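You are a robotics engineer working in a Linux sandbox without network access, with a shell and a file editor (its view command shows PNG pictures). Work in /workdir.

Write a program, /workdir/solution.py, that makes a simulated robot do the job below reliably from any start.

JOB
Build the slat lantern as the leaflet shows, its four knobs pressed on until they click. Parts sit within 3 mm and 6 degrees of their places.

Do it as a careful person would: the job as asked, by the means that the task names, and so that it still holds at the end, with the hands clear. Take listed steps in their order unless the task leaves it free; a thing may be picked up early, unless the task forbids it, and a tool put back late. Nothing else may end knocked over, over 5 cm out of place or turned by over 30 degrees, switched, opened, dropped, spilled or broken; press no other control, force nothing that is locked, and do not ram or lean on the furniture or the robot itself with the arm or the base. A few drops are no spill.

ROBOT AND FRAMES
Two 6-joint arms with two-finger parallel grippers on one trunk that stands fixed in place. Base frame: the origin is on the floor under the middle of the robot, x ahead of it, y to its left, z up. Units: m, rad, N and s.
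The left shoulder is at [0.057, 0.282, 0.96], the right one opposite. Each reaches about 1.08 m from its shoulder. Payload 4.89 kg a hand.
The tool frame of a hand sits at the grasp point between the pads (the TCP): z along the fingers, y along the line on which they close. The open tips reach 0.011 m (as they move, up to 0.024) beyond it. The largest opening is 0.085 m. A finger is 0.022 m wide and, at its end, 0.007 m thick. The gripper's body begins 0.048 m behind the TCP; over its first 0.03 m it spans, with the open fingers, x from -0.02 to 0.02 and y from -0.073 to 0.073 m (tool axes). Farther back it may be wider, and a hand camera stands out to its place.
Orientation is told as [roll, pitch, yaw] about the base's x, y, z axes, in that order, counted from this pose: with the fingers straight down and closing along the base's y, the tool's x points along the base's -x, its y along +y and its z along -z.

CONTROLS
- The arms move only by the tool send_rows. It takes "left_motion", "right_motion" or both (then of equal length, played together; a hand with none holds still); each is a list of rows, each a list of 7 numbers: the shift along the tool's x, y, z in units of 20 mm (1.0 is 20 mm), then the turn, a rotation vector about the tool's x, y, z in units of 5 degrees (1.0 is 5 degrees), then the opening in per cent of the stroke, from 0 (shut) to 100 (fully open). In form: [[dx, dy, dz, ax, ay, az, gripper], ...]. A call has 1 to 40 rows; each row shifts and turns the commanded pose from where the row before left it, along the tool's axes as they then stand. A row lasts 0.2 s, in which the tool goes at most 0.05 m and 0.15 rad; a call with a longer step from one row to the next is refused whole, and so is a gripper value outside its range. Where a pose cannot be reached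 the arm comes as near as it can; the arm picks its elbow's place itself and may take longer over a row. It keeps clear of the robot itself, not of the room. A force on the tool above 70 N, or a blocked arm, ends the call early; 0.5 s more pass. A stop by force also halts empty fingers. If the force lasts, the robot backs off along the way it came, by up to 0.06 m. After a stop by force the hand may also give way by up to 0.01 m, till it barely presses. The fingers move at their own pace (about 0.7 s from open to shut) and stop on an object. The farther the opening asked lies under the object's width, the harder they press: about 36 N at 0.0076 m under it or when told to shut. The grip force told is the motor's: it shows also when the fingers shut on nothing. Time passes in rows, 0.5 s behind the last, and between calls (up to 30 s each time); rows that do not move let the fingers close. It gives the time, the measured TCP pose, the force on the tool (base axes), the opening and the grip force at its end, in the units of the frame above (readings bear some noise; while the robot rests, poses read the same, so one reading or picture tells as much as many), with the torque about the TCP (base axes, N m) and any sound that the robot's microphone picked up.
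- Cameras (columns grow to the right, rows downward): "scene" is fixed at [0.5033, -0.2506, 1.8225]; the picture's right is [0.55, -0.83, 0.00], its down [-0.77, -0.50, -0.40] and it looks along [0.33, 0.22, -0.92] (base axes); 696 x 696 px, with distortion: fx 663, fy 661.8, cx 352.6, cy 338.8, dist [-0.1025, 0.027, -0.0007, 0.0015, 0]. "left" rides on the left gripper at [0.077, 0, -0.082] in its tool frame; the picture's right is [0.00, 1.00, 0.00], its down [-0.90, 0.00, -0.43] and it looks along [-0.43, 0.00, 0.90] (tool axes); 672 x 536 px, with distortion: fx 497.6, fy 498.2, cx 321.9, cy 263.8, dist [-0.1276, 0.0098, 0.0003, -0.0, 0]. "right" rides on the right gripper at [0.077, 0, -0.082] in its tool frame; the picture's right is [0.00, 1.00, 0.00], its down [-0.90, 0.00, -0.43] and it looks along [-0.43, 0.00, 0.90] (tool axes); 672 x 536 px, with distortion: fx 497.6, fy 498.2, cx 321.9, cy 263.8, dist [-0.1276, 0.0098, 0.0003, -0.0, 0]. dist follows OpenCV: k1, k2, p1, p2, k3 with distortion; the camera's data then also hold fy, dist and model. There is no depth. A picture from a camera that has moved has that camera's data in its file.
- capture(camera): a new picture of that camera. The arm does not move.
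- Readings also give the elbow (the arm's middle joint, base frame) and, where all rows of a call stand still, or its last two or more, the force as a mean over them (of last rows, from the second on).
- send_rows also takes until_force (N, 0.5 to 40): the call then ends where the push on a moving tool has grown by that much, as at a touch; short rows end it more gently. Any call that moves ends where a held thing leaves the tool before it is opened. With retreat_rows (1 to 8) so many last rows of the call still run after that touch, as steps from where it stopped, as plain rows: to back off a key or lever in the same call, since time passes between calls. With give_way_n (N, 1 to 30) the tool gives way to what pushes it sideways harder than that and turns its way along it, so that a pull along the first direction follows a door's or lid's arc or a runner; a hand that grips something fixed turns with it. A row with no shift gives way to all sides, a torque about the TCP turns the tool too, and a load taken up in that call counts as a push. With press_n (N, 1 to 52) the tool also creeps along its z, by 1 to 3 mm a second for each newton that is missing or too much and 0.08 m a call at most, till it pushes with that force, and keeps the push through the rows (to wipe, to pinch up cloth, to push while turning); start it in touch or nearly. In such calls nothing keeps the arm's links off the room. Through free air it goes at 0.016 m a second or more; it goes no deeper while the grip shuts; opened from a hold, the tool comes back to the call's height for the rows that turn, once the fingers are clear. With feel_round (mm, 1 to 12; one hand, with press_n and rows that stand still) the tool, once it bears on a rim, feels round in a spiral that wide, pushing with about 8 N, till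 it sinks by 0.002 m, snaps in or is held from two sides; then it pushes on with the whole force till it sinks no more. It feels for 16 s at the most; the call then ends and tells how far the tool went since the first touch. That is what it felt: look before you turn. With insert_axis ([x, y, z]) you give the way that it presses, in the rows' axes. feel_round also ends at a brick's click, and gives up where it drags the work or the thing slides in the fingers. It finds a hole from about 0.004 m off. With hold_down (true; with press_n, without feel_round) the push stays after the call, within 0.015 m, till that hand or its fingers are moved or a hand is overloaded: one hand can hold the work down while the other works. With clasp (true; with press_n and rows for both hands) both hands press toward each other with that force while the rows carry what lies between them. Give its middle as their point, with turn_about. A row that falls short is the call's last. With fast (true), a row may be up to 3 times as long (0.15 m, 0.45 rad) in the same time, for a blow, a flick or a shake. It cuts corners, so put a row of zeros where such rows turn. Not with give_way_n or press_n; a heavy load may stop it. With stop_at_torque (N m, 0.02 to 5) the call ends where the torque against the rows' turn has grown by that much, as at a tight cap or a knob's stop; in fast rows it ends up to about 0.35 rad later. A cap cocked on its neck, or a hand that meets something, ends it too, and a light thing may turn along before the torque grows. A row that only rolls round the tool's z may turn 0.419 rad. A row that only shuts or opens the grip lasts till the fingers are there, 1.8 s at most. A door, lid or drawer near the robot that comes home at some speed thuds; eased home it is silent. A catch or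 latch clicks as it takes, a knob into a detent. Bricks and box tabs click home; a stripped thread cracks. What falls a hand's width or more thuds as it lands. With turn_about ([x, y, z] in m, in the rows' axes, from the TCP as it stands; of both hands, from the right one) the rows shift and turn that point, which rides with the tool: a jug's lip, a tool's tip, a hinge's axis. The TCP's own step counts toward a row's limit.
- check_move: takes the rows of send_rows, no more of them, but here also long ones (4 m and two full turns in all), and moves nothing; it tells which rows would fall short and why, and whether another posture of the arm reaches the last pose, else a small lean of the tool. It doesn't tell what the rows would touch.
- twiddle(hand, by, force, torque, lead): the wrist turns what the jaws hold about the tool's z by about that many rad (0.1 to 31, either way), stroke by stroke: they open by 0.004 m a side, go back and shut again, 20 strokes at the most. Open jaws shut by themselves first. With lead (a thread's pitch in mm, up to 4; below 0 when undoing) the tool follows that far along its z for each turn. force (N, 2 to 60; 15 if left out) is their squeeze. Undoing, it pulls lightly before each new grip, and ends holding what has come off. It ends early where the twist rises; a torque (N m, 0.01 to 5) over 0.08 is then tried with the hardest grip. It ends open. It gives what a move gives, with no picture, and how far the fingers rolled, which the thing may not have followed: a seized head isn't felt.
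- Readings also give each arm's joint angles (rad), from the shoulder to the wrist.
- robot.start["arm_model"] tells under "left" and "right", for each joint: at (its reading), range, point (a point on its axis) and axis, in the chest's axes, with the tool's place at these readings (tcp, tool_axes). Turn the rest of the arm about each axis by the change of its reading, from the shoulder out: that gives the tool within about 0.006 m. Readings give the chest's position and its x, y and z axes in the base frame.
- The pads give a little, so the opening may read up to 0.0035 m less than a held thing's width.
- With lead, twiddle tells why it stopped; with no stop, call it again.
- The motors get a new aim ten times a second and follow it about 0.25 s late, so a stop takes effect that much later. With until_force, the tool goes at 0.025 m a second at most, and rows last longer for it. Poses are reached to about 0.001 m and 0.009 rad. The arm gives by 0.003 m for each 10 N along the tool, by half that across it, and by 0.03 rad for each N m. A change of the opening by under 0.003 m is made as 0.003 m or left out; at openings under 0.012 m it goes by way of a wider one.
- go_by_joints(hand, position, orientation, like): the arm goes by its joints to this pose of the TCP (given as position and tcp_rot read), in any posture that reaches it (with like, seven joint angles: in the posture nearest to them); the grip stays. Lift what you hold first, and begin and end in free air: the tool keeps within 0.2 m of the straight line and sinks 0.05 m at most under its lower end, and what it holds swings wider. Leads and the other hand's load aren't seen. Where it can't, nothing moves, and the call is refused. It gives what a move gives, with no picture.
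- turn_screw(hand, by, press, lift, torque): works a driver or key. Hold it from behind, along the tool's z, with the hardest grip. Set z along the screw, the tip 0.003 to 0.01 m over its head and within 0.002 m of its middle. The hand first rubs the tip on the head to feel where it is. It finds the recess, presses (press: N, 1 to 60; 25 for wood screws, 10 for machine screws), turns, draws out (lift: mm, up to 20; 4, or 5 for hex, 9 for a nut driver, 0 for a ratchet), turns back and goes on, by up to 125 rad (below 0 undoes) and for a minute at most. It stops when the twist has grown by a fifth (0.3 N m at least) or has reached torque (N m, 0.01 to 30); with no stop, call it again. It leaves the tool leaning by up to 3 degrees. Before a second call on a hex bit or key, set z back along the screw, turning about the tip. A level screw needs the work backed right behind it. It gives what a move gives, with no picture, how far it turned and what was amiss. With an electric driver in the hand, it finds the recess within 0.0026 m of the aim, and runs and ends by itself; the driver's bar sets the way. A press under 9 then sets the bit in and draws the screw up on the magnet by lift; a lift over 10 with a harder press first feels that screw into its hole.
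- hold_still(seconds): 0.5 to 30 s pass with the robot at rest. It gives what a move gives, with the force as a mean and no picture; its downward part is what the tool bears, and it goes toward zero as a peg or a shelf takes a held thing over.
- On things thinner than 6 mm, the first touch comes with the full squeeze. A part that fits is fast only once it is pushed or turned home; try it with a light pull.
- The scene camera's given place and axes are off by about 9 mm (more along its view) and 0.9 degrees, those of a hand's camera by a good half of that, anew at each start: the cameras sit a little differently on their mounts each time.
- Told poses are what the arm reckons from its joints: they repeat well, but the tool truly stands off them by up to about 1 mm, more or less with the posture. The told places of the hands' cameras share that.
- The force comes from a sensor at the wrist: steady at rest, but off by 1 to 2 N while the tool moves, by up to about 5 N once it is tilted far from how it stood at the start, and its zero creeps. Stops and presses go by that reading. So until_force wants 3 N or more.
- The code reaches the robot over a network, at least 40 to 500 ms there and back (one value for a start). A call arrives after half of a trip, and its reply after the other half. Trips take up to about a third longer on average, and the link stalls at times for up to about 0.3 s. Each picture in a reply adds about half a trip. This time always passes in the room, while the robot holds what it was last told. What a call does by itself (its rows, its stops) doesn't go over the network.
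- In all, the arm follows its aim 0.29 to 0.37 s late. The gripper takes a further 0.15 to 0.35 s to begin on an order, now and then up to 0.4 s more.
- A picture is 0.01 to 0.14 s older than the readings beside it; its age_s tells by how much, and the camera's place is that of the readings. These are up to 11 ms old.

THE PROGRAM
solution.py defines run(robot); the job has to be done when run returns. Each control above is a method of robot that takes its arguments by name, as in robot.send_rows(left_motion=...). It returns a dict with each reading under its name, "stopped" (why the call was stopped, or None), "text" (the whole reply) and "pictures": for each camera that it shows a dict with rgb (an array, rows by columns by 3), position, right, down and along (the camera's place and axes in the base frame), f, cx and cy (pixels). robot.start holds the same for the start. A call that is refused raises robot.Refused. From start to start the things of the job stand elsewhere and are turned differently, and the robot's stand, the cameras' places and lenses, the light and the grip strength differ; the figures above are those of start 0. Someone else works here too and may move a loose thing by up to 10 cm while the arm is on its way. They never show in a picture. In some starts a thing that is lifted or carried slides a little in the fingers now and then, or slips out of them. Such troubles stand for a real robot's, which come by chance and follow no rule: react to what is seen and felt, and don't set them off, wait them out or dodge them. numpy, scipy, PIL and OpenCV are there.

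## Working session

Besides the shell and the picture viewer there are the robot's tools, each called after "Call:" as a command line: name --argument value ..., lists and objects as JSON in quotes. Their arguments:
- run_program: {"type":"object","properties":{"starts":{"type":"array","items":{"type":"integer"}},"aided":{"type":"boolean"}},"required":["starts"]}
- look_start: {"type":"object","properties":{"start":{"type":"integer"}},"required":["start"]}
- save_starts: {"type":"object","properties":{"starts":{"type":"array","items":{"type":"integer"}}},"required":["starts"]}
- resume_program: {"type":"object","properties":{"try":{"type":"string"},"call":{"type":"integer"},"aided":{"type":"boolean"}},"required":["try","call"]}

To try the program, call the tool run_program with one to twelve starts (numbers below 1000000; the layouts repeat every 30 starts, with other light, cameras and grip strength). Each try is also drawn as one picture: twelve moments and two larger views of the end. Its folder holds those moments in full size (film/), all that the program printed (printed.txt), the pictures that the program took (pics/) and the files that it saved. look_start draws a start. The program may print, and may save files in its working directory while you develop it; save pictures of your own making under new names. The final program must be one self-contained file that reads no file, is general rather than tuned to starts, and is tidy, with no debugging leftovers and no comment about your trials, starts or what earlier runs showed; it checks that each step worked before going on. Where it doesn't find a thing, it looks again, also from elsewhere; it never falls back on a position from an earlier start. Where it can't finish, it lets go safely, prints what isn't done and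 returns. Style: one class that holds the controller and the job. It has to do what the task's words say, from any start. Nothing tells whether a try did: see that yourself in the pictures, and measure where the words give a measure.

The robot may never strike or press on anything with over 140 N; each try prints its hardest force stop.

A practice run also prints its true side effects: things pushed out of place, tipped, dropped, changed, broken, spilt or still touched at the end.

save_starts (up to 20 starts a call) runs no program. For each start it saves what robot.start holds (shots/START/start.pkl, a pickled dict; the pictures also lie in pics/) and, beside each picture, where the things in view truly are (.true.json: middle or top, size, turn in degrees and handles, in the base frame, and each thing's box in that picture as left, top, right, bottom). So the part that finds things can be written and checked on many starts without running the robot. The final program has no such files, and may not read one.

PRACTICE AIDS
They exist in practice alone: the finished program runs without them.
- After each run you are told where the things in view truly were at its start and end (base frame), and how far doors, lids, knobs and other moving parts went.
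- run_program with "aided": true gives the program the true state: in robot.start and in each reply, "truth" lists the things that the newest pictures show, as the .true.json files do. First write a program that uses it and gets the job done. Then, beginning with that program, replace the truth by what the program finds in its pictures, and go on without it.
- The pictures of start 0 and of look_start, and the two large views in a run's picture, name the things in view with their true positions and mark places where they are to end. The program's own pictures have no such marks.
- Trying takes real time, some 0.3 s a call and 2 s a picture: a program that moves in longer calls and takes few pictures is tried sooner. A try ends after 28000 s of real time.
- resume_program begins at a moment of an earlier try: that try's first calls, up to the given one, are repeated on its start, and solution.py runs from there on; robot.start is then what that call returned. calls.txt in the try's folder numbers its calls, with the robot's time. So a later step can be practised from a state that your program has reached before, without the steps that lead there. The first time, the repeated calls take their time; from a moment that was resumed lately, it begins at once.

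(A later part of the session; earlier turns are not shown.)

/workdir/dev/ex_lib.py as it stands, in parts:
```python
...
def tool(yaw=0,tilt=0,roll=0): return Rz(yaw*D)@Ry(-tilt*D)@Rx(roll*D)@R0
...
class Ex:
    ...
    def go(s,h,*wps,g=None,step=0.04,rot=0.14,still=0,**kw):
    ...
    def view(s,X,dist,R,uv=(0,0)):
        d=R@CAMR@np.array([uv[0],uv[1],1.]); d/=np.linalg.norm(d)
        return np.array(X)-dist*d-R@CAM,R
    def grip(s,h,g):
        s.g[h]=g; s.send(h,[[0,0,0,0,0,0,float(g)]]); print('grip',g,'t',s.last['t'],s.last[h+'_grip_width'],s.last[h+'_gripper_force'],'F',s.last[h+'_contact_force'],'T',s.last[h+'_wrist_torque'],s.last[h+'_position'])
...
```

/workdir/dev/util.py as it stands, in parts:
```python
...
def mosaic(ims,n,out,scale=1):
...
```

```bash
cd /workdir/dev; cut -c1-190 ../runs/004_start0/printed.txt | sed -n 20,60p; python3 -c "
from util import *
f=sorted(glob.glob('../runs/004_start0/pics/*.png'))
f=[x for x in f if '/000' not in x]
print([os.path.basename(x) for x in f])
def L(x):
    i=cv2.imread(x); cv2.putText(i,os.path.basename(x)[:-4],(5,20),0,0.7,(0,255,0),2); return i
mosaic([L(x) for x in f[:9]],3,'../tmp/a.png')
mosaic([L(x) for x in f[9:18]],3,'../tmp/b.png')
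mosaic([L(x) for x in f[18:27]],3,'../tmp/c.png')
mosaic([L(x) for x in f[27:]],4,'../tmp/d.png',0.75)
"
```

```text
right t 65.0 at [ 0.7163 -0.3616  0.8161] err mm [0.  0.4 0.2] [-0.09 -0.07  0.05] F [-2.8, -2.4, -0.2] T [0.31, -0.32, 0.22] w 0.0851 0.0 []
right t 69.8 at [ 0.7195 -0.2095  0.8737] err mm [-0.5  0.5  0.7] [-0.12  0.11  0.01] F [0.1, -0.3, 0.0] T [0.06, 0.01, 0.02] w 0.0513 0.2 []
grip 0 t 72.3 0.024 35.9 F [0.0, 0.0, 0.0] T [0.04, -0.01, 0.02] [0.7195, -0.2095, 0.8738]
right t 75.4 at [ 0.7194 -0.2096  0.8848] err mm [-0.6  0.4 -0.2] [-0.12  0.11  0.01] F [0.4, 0.0, -0.3] T [0.01, 0.06, -0.02] w 0.024 35.8 []
right t 78.0 at [ 0.7194 -0.2098  0.9105] err mm [-0.6  0.2  0.5] [-0.12  0.11  0.01] F [0.5, -0.1, -1.0] T [0.02, 0.07, -0.01] w 0.024 36.1 []
right t 81.2 at [ 0.6796 -0.0792  1.1004] err mm [-0.4  0.8  0.4] [-0.12  0.11  0.01] F [0.1, 0.0, 0.1] T [0.01, 0.01, -0.01] w 0.024 36.0 []
left t 86.5 at [ 0.6799 -0.0274  1.0535] err mm [-0.1  0.4  0.7] [ 0.08 -0.22  0.05] F [-3.6, -2.1, -2.1] T [-0.22, -0.27, 0.5] w 0.0851 0.1 []
left t 89.8 at [0.6798 0.0618 1.1138] err mm [-0.2  0.2  1. ] [ 0.08 -0.22  0.05] F [-3.4, -2.8, -2.3] T [-0.21, -0.28, 0.48] w 0.0851 0.0 []
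right t 94.4 at [ 0.6797 -0.0792  1.0999] err mm [-0.3  0.8 -0.1] [-0.11 -0.   -0.1 ] F [0.0, -0.2, -0.3] T [0.04, -0.02, 0.01] w 0.024 35.8 []
left t 98.4 at [ 0.6799 -0.0195  1.0201] err mm [-0.1  0.4  1.1] [-0.01 -0.1  -0.08] F [-4.2, -2.3, -4.4] T [-0.73, -0.05, 0.63] w 0.0851 0.0 []
left t 103.2 at [0.6185 0.3504 1.0507] err mm [-1.5  0.4  0.7] [-0.4  -0.4   0.11] F [0.3, -0.2, -0.1] T [0.04, 0.04, 0.01] w 0.0851 0.0 []
right t 107.4 at [ 0.7195 -0.2098  0.9058] err mm [-0.5  0.2  0.8] [-0.28 -0.24  0.12] F [0.4, -0.6, -0.2] T [0.1, 0.06, 0.02] w 0.024 36.0 []
right t 109.9 at [ 0.7198 -0.2101  0.8738] err mm [-0.2 -0.1  3.8] [-0.22 -0.12  0.12] F [0.0, -0.5, 4.0] T [0.02, 0.11, 0.02] w 0.024 35.7 []
grip 60 t 112.0 0.0513 0.0 F [0.4, -0.4, 0.2] T [0.07, 0.04, 0.0] [0.7197, -0.2101, 0.8738]
right t 113.8 at [ 0.7193 -0.2095  0.9713] err mm [-0.7  0.5  1.3] [-0.17 -0.18  0.01] F [0.0, -0.2, -0.2] T [0.03, 0.0, -0.01] w 0.0513 0.1 []
right t 118.5 at [ 0.7269 -0.3617  0.801 ] err mm [-0.1  0.3  1. ] [ 0.11 -0.   -0.1 ] F [0.4, -0.1, 0.1] T [0.02, 0.05, 0.01] w 0.0513 0.1 []
right t 120.7 at [ 0.7264 -0.3618  0.7689] err mm [-0.6  0.2  0.9] [ 0.23 -0.11 -0.1 ] F [-0.5, -0.5, 0.9] T [0.07, -0.01, 0.0] w 0.0513 0.1 []
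grip 0 t 123.1 0.022 35.8 F [0.0, -0.2, -0.1] T [0.04, -0.03, -0.01] [0.7265, -0.3618, 0.7691]
right t 128.0 at [ 0.6793 -0.1193  1.0814] err mm [-0.7  0.7  1.4] [-0.01  0.14 -0.08] F [-3.1, 1.7, 0.7] T [-0.27, -0.25, -0.42] w 0.022 35.8 []
left t 133.7 at [ 0.6799 -0.0453  1.1131] err mm [-0.1  0.6  0.6] [-0.1   0.06  0.05] F [-3.9, -2.0, -3.2] T [-0.49, -0.15, 0.58] w 0.0851 0.0 []
right t 137.4 at [ 0.6795 -0.1192  1.0812] err mm [-0.5  0.8  1.2] [ 0.   -0.11  0.01] F [1.0, -0.2, -0.7] T [0.03, 0.13, 0.01] w 0.022 36.1 []
left t 142.1 at [0.6183 0.3505 1.0505] err mm [-1.7  0.5  0.5] [-0.11 -0.11  0.11] F [0.8, -0.3, -0.2] T [0.06, 0.1, 0.02] w 0.0851 0.1 []
right t 145.9 at [ 0.7264 -0.3623  0.7817] err mm [-0.6 -0.3  1.7] [-0.   -0.17 -0.1 ] F [0.2, -0.1, -0.3] T [0.03, 0.02, 0.01] w 0.022 35.9 []
STOP stopped in row 1 (right hand): the force on the tool changed by as much as was asked; the commanded pose now lies on the row's line, as far along as the tool got
right t 147.8 at [ 0.7265 -0.3621  0.769 ] err mm [0. 0. 0.] [0. 0. 0.] F [0.4, 0.3, 0.0] T [0.0, 0.02, 0.01] w 0.022 35.3 ["stopped in row 1 (right hand): the force on the tool changed by a
grip 60 t 149.5 0.0508 0.0 F [0.4, 0.0, -0.1] T [0.03, 0.06, 0.01] [0.7265, -0.3621, 0.769]
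right t 151.8 at [ 0.7272 -0.3618  1.0007] err mm [0.2 0.2 0.7] [-0.   -0.06 -0.11] F [0.4, -0.2, -0.3] T [0.04, 0.05, -0.01] w 0.0508 0.0 []
left t 156.2 at [0.6749 0.1084 0.7924] err mm [-0.1  0.4  0.4] [-0.    0.06  0.03] F [0.1, -0.2, 0.6] T [0.04, 0.01, 0.02] w 0.0216 0.1 []
grip 0 t 158.7 0.0059 34.7 F [0.0, -0.1, 0.6] T [0.04, -0.01, 0.01] [0.675, 0.1084, 0.7925]
left t 161.9 at [0.6751 0.1083 0.8108] err mm [0.1 0.3 0.8] [ 0.   -0.    0.03] F [-0.2, 0.0, 0.4] T [0.04, -0.03, 0.0] w 0.0059 34.1 []
left t 166.6 at [0.6793 0.0811 1.0808] err mm [-0.7  1.1  0.8] [ 0.   -0.23  0.11] F [0.3, -0.4, -0.4] T [0.07, 0.03, 0.0] w 0.0059 34.3 []
right t 171.5 at [0.6808 0.0178 1.1036] err mm [ 0.8 -0.1 -0.3] [-0.2  -0.    0.07] F [-2.5, 1.9, 0.8] T [-0.26, -0.17, -0.34] w 0.0508 0.1 []
left t 175.4 at [0.6792 0.0808 1.0808] err mm [-0.8  0.8  0.8] [-0.16 -0.06  0.21] F [-0.2, -0.2, -0.1] T [0.05, -0.02, 0.0] w 0.0059 34.0 []
right t 179.8 at [ 0.6202 -0.3495  1.0506] err mm [0.2 0.5 0.6] [-0.11 -0.11 -0.11] F [0.0, 0.1, -0.3] T [-0.01, -0.02, 0.02] w 0.0508 0.0 []
left t 182.5 at [0.6752 0.1081 0.8106] err mm [0.2 0.1 0.6] [-0.11 -0.01  0.14] F [-0.2, 0.3, 0.0] T [-0.03, -0.03, 0.01] w 0.0059 34.8 []
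STOP stopped in row 1 (left hand): the force on the tool changed by as much as was asked; the commanded pose now lies on the row's line, as far along as the tool got
left t 184.5 at [0.6748 0.1083 0.7979] err mm [0. 0. 0.] [0. 0. 0.] F [0.1, 0.0, 1.2] T [0.03, -0.07, 0.01] w 0.0059 34.8 ["stopped in row 1 (left hand): the force on the tool changed by as 
grip 25 t 186.1 0.0209 0.0 F [-0.3, 0.0, 0.4] T [0.01, -0.05, 0.01] [0.6747, 0.1083, 0.7979]
left t 188.4 at [0.6753 0.108  1.0001] err mm [0.3 0.  0.1] [0. 0. 0.] F [0.0, 0.1, 0.0] T [0.01, 0.0, 0.0] w 0.0209 0.1 []
['002_left.png', '005_left.png', '007_left.png', '010_left.png', '012_left.png', '015_left.png', '017_left.png', '021_right.png', '024_right.png', '026_right.png', '029_right.png', '031_right.png', '034_right.png', '036_right.png', '039_right.png', '041_right.png', '044_right.png', '050_right.png', '053_left.png', '055_left.png', '058_left.png', '060_left.png', '070_right.png', '072_right.png', '074_right.png', '077_right.png', '079_left.png', '082_left.png', '091_left.png', '093_left.png', '097_left.png', '099_right.png', '102_right.png']
```

View /workdir/tmp/a.png

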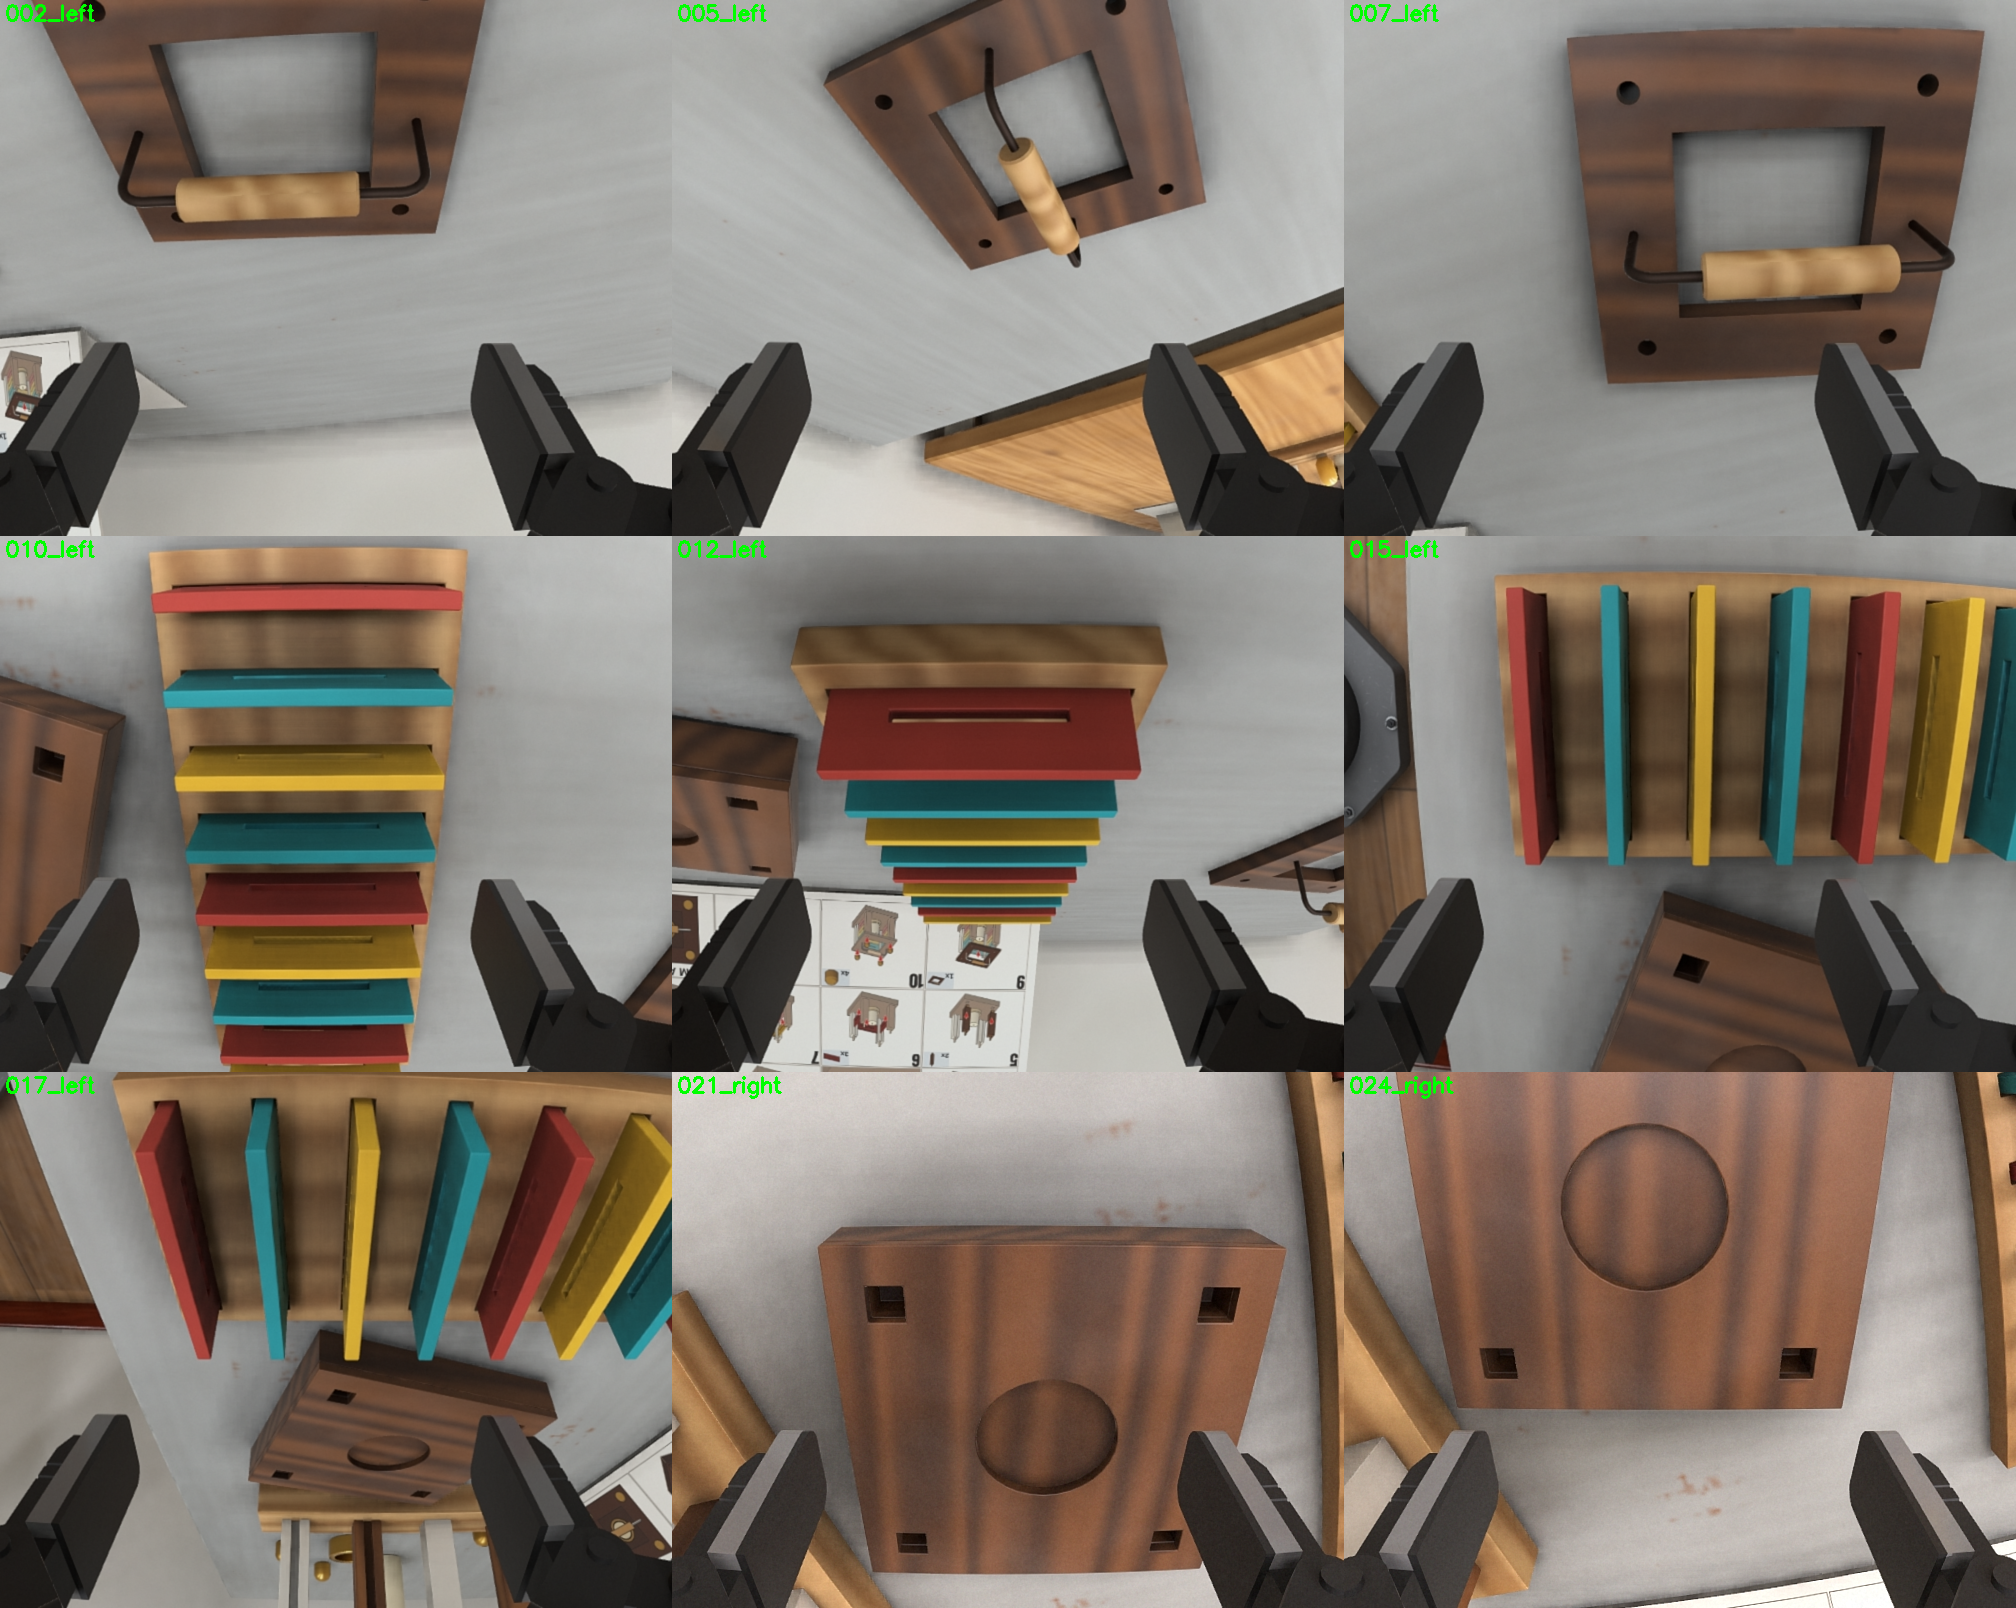

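View /workdir/tmp/b.png

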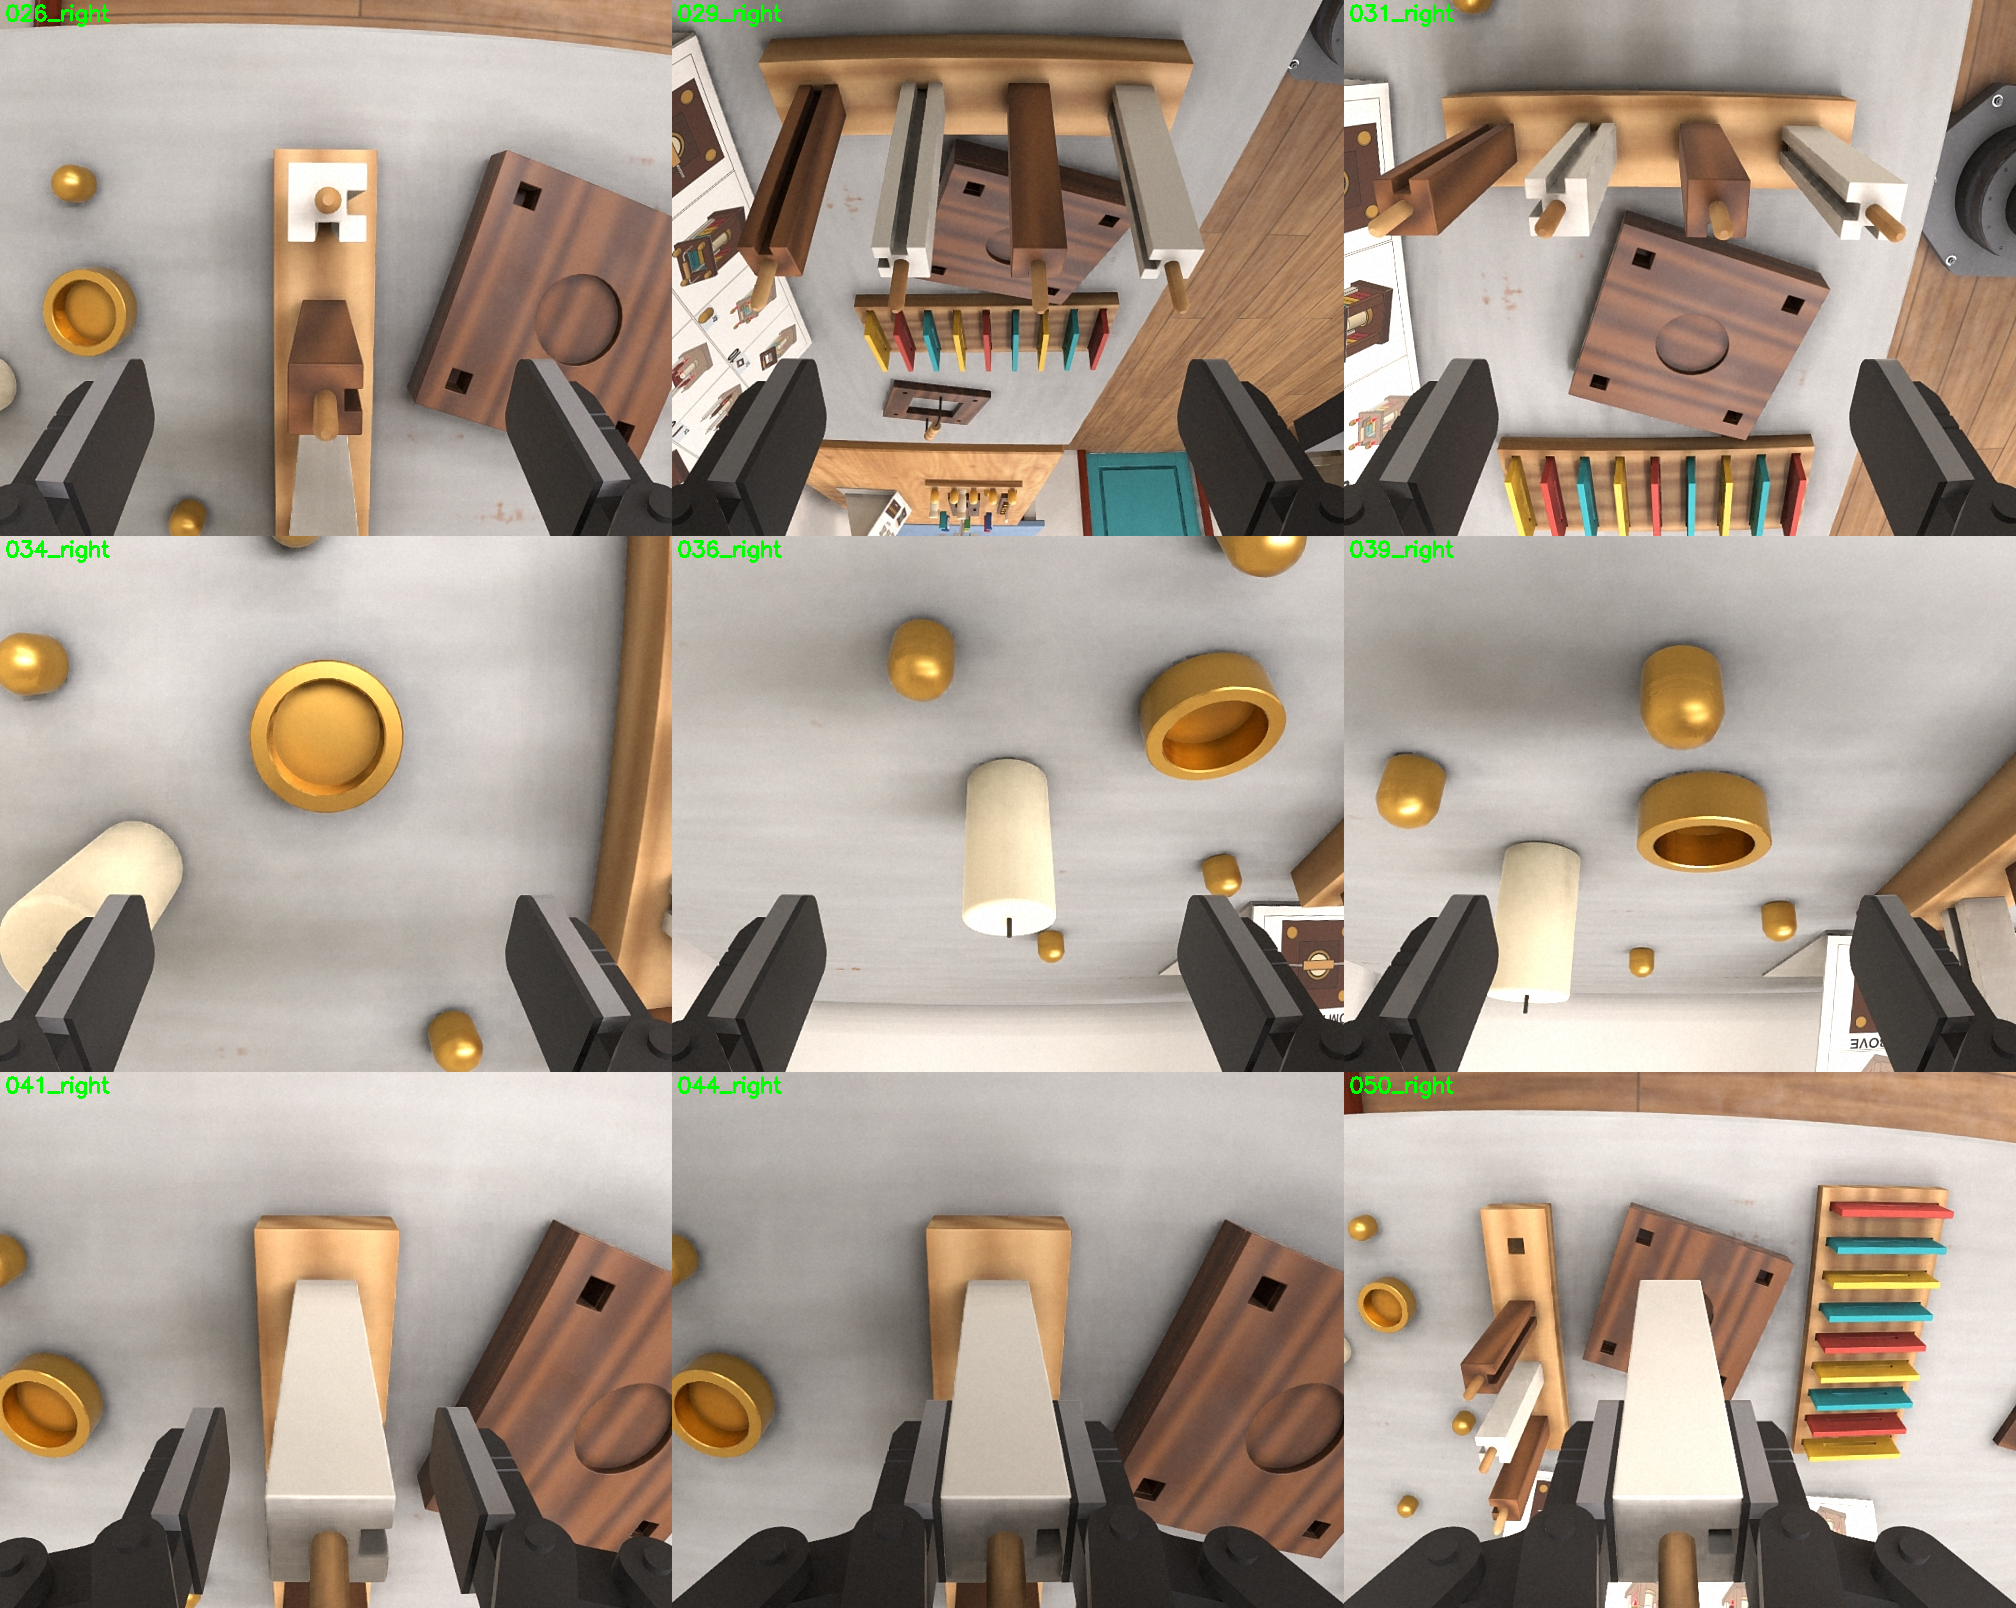

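View /workdir/tmp/c.png

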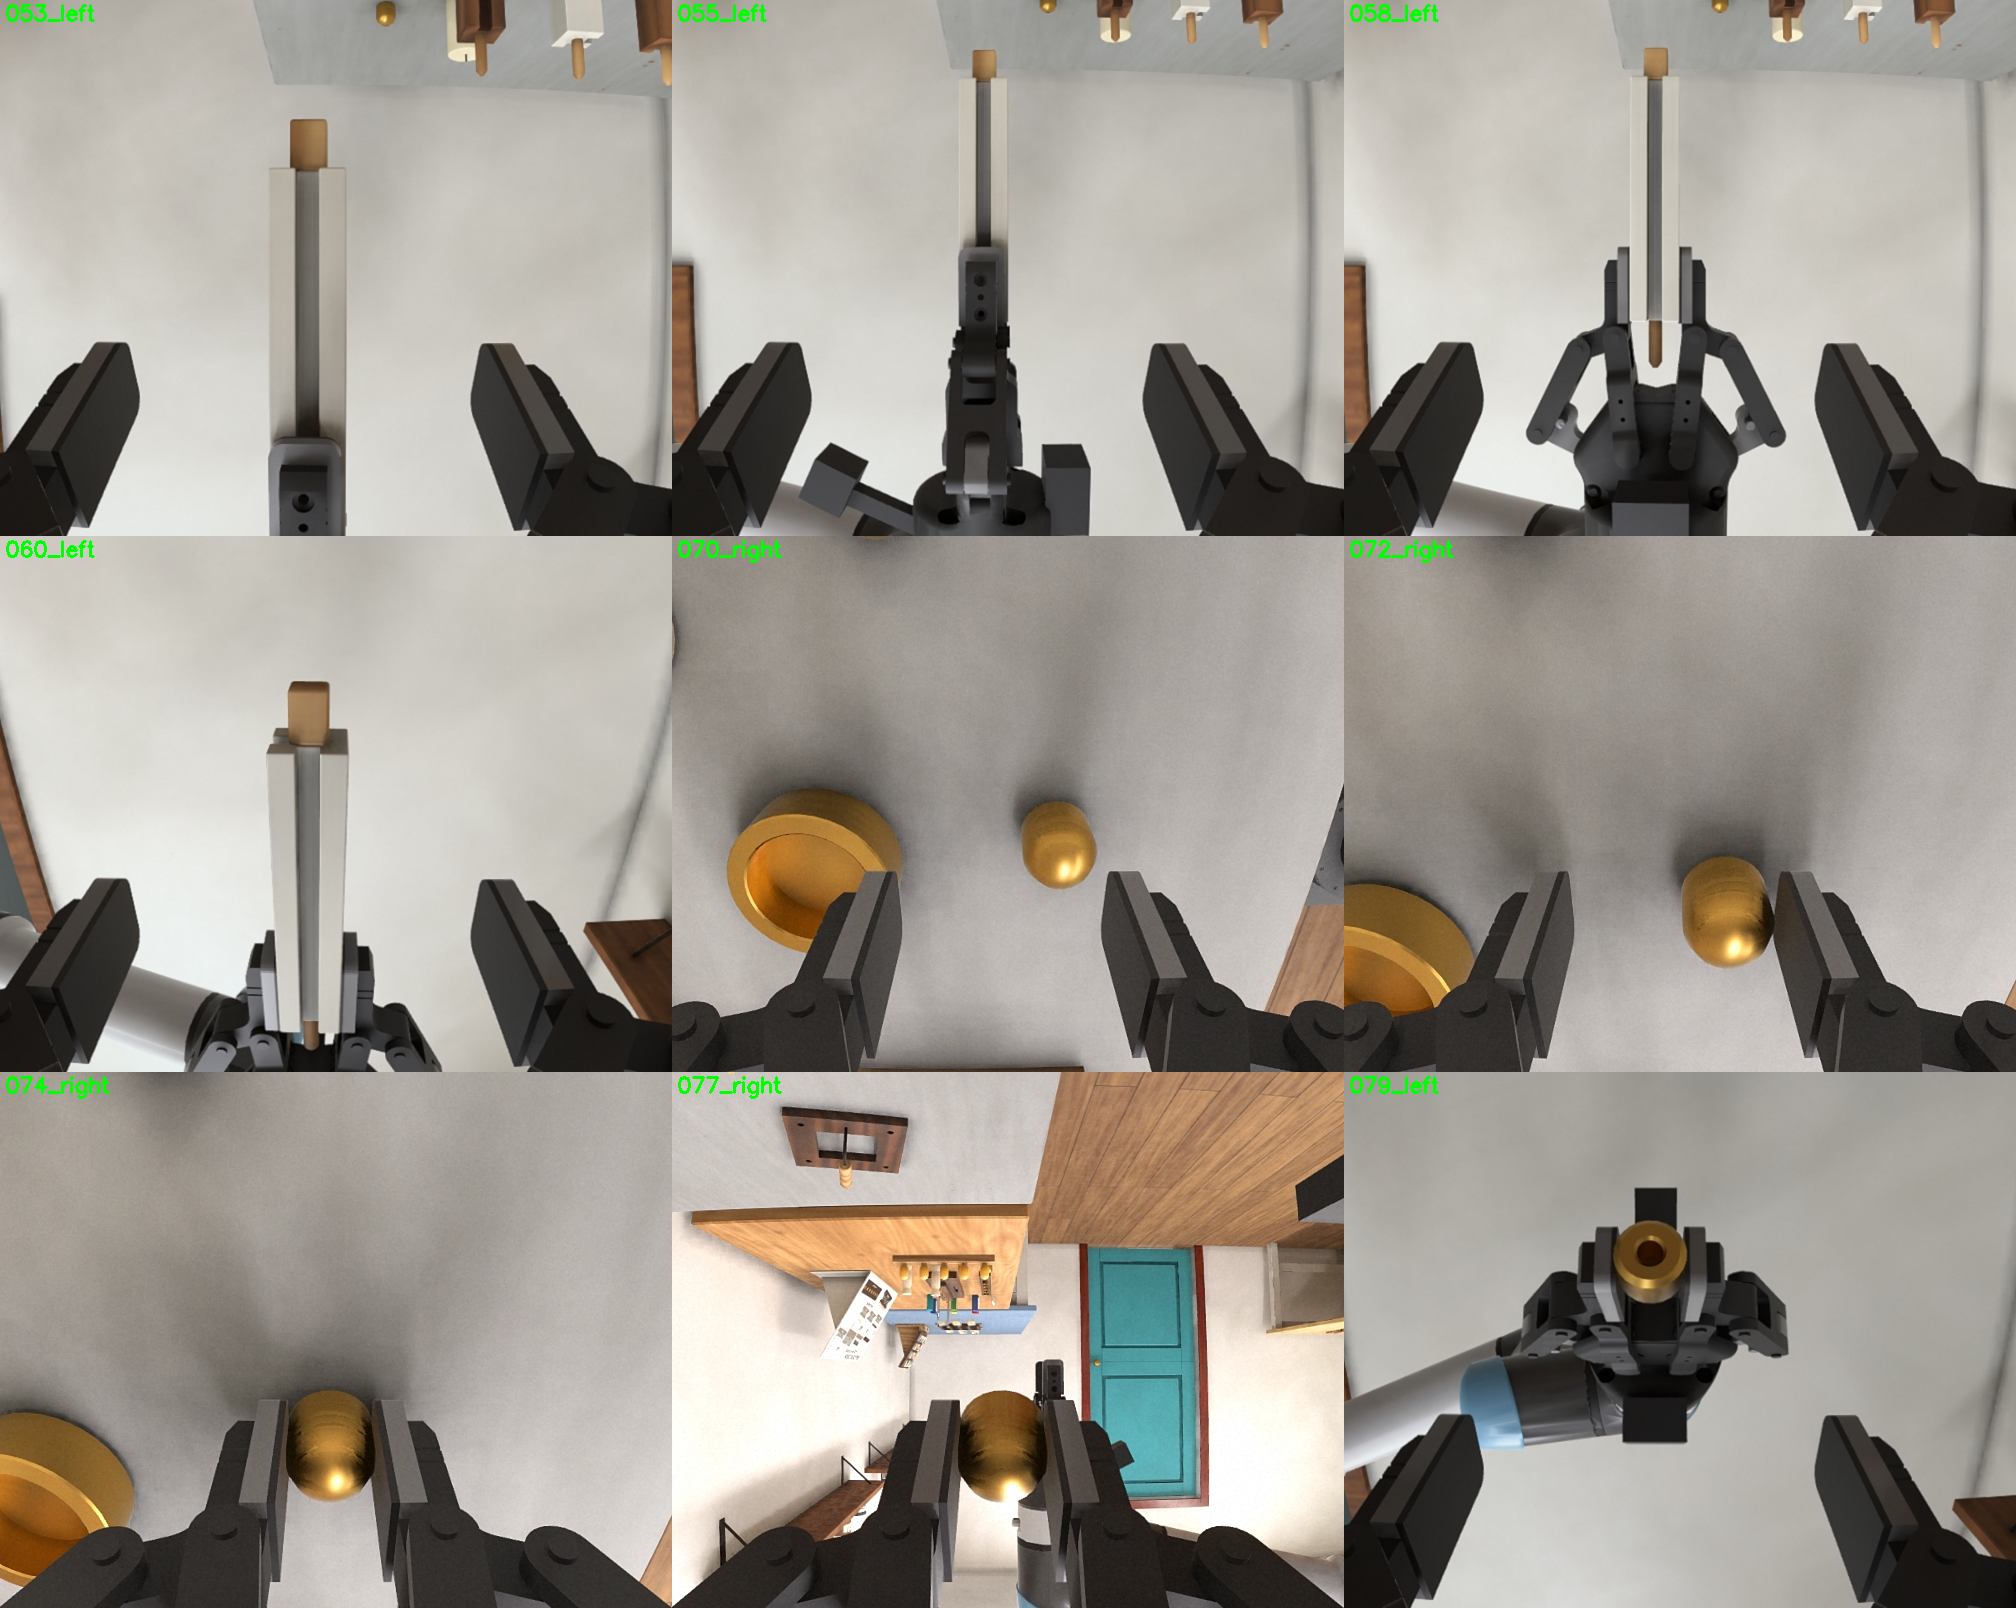

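View /workdir/tmp/d.png

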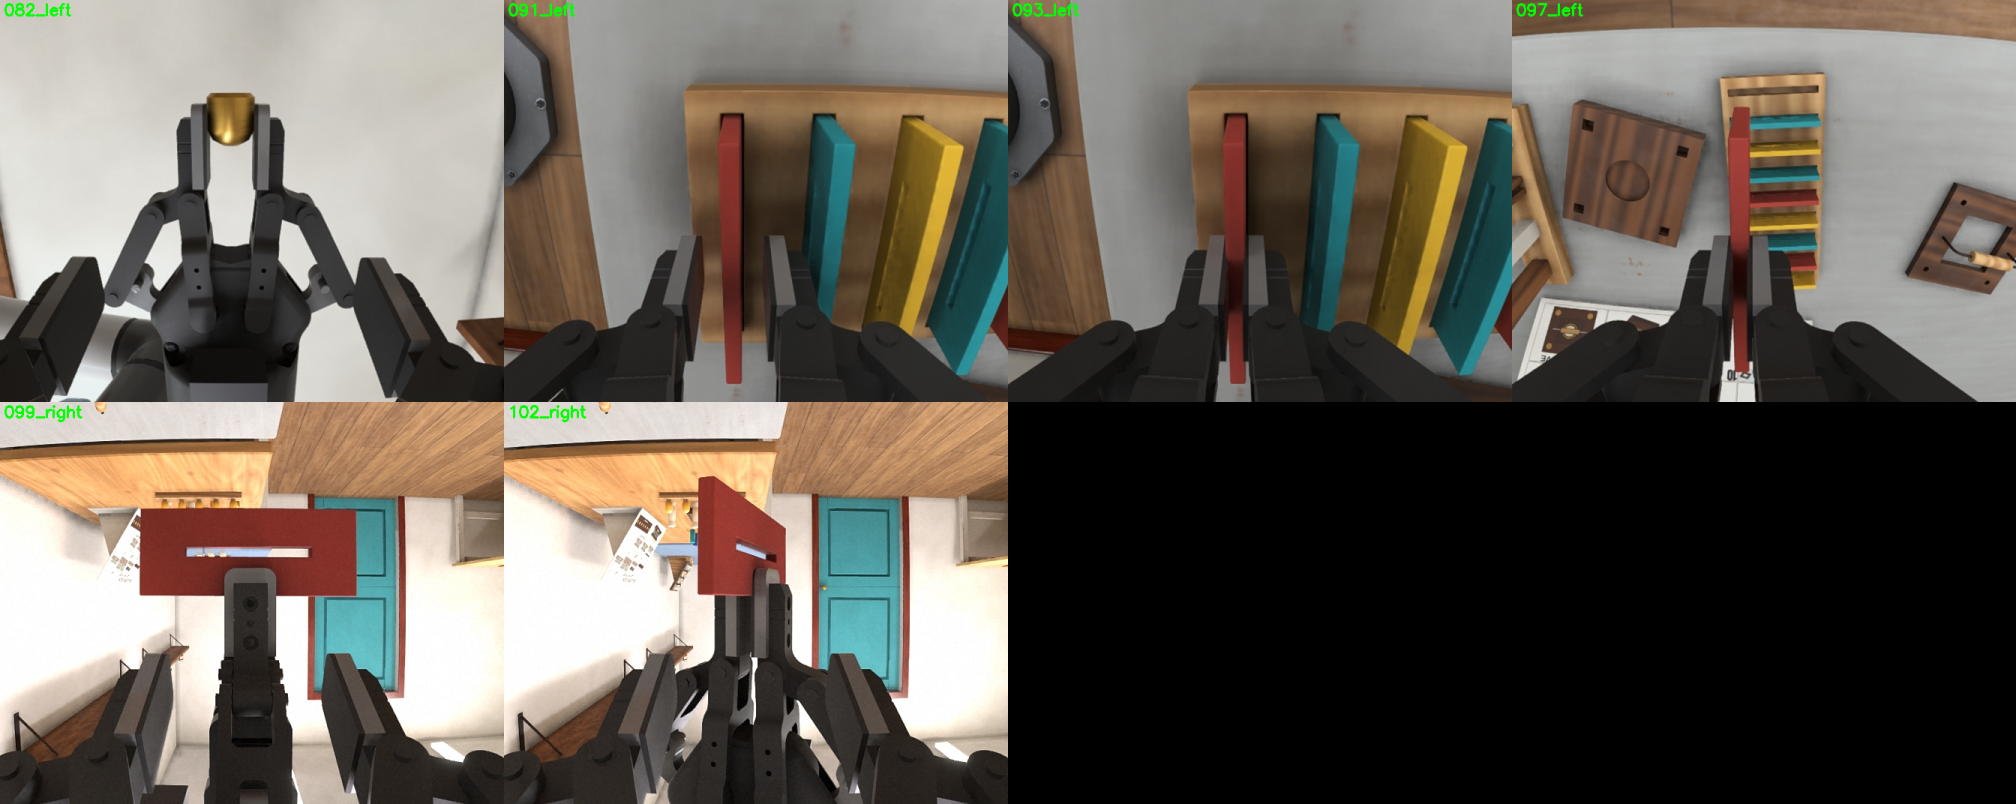

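```bash
cd /workdir/dev; cat > ex3.py <<'EOF'
def run(robot):
    e=Ex(robot); T0=time.time(); print('wall',T0)
    tr=robot.start['truth']
    B=[x for x in tr if x['name']=='lantern base'][0]; Bc=np.array(B['centre'][:2]+[0.768])
    log=[]
    def cap(h):
        p=e.cap(h); log.append((h,{k:v for k,v in e.last.items() if k not in('pictures','truth','text')},p))
    def look(h,X,dist,R,uv=(0,-0.12)):
        P,R=e.view(X,dist,R,uv)
        c=e.cmd[h][0]; top=max(c[2],P[2],0.97)
        if P[2]<0.94: print('low',P); return
        if e.go(h,([c[0],c[1],top],None),([P[0],P[1],top],R),(P,R),still=2): cap(h)
    def drag(h,p,R,d,g):
        e.go(h,([*p[:2],1.0],R),(p,R),g=g,still=1); e.grip(h,0)
        e.go(h,(np.array(p)+d,None),step=0.008,still=2); cap(h); e.grip(h,g); e.go(h,(np.array(p)+d+[0,0,0.2],None))
    sl=min([x for x in tr if 'slat' in x['name']],key=lambda x:x['centre'][0])
    drag('left',sl['centre'][:2]+[0.787],tool(sl['yaw']),[-0.06,0,0],25)
    e.go('left',([0.7,0.45,1.0],tool()))
    po=min([x for x in tr if 'post' in x['name']],key=lambda x:x['centre'][0])
    drag('right',po['centre'][:2]+[0.875],tool(po['yaw']),[-0.03,0,0],60)
    # base by its recess
    R=tool(90,0,0); R=tool(20,15)
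    e.go('right',([*Bc[:2],1.0],R),(Bc+[0,0,0.05],R),g=0,still=2); cap('right')
    e.go('right',(Bc+[0,0,0.028],R),(Bc+[0,0,0.005],R),step=0.002,until_force=5)
    p=e.cmd['right'][0]
    e.go('right',(p+[0,0,0.0005],None),(p+[-0.13,0,0.0005],None),step=0.008,still=2); cap('right')
    e.go('right',(e.cmd['right'][0]+[0,0,0.22],None),g=100); cap('right')
    print([x for x in e.last['truth'] if x['name']=='lantern base'])
    Bc[:2]=[x for x in e.last['truth'] if x['name']=='lantern base'][0]['centre'][:2]
    for h,s in(('right',1),('left',-1)):
        for yaw,tilt,dist,uv in[(0,0,.30,(0,-.15)),(0,0,.42,(.3,0)),(0,0,.32,(-.25,-.2)),(0,-25,.3,(0,-.1)),(0,20,.36,(0,-.1)),(90*s,0,.3,(0,-.15)),(-90*s,0,.3,(0,-.15)),(150*s,-20,.3,(0,-.15))]:
            look(h,Bc,dist,tool(yaw,tilt),uv)
        e.go(h,([0.75,-0.5*s,1.05],tool()),([0.75,-0.6*s,0.95],tool()),still=2); cap(h)
        for g in(60,28,8):
            e.grip(h,g); cap(h)
        e.go(h,([0.6,-0.5*s,1.05],tool()),g=100)
    pickle.dump(log,open('log.pkl','wb'))
    print('wall',time.time(),time.time()-T0,e.last['t'])
EOF
cat ex_lib.py ex3.py > ../solution.py
```

```text
(no output)
```

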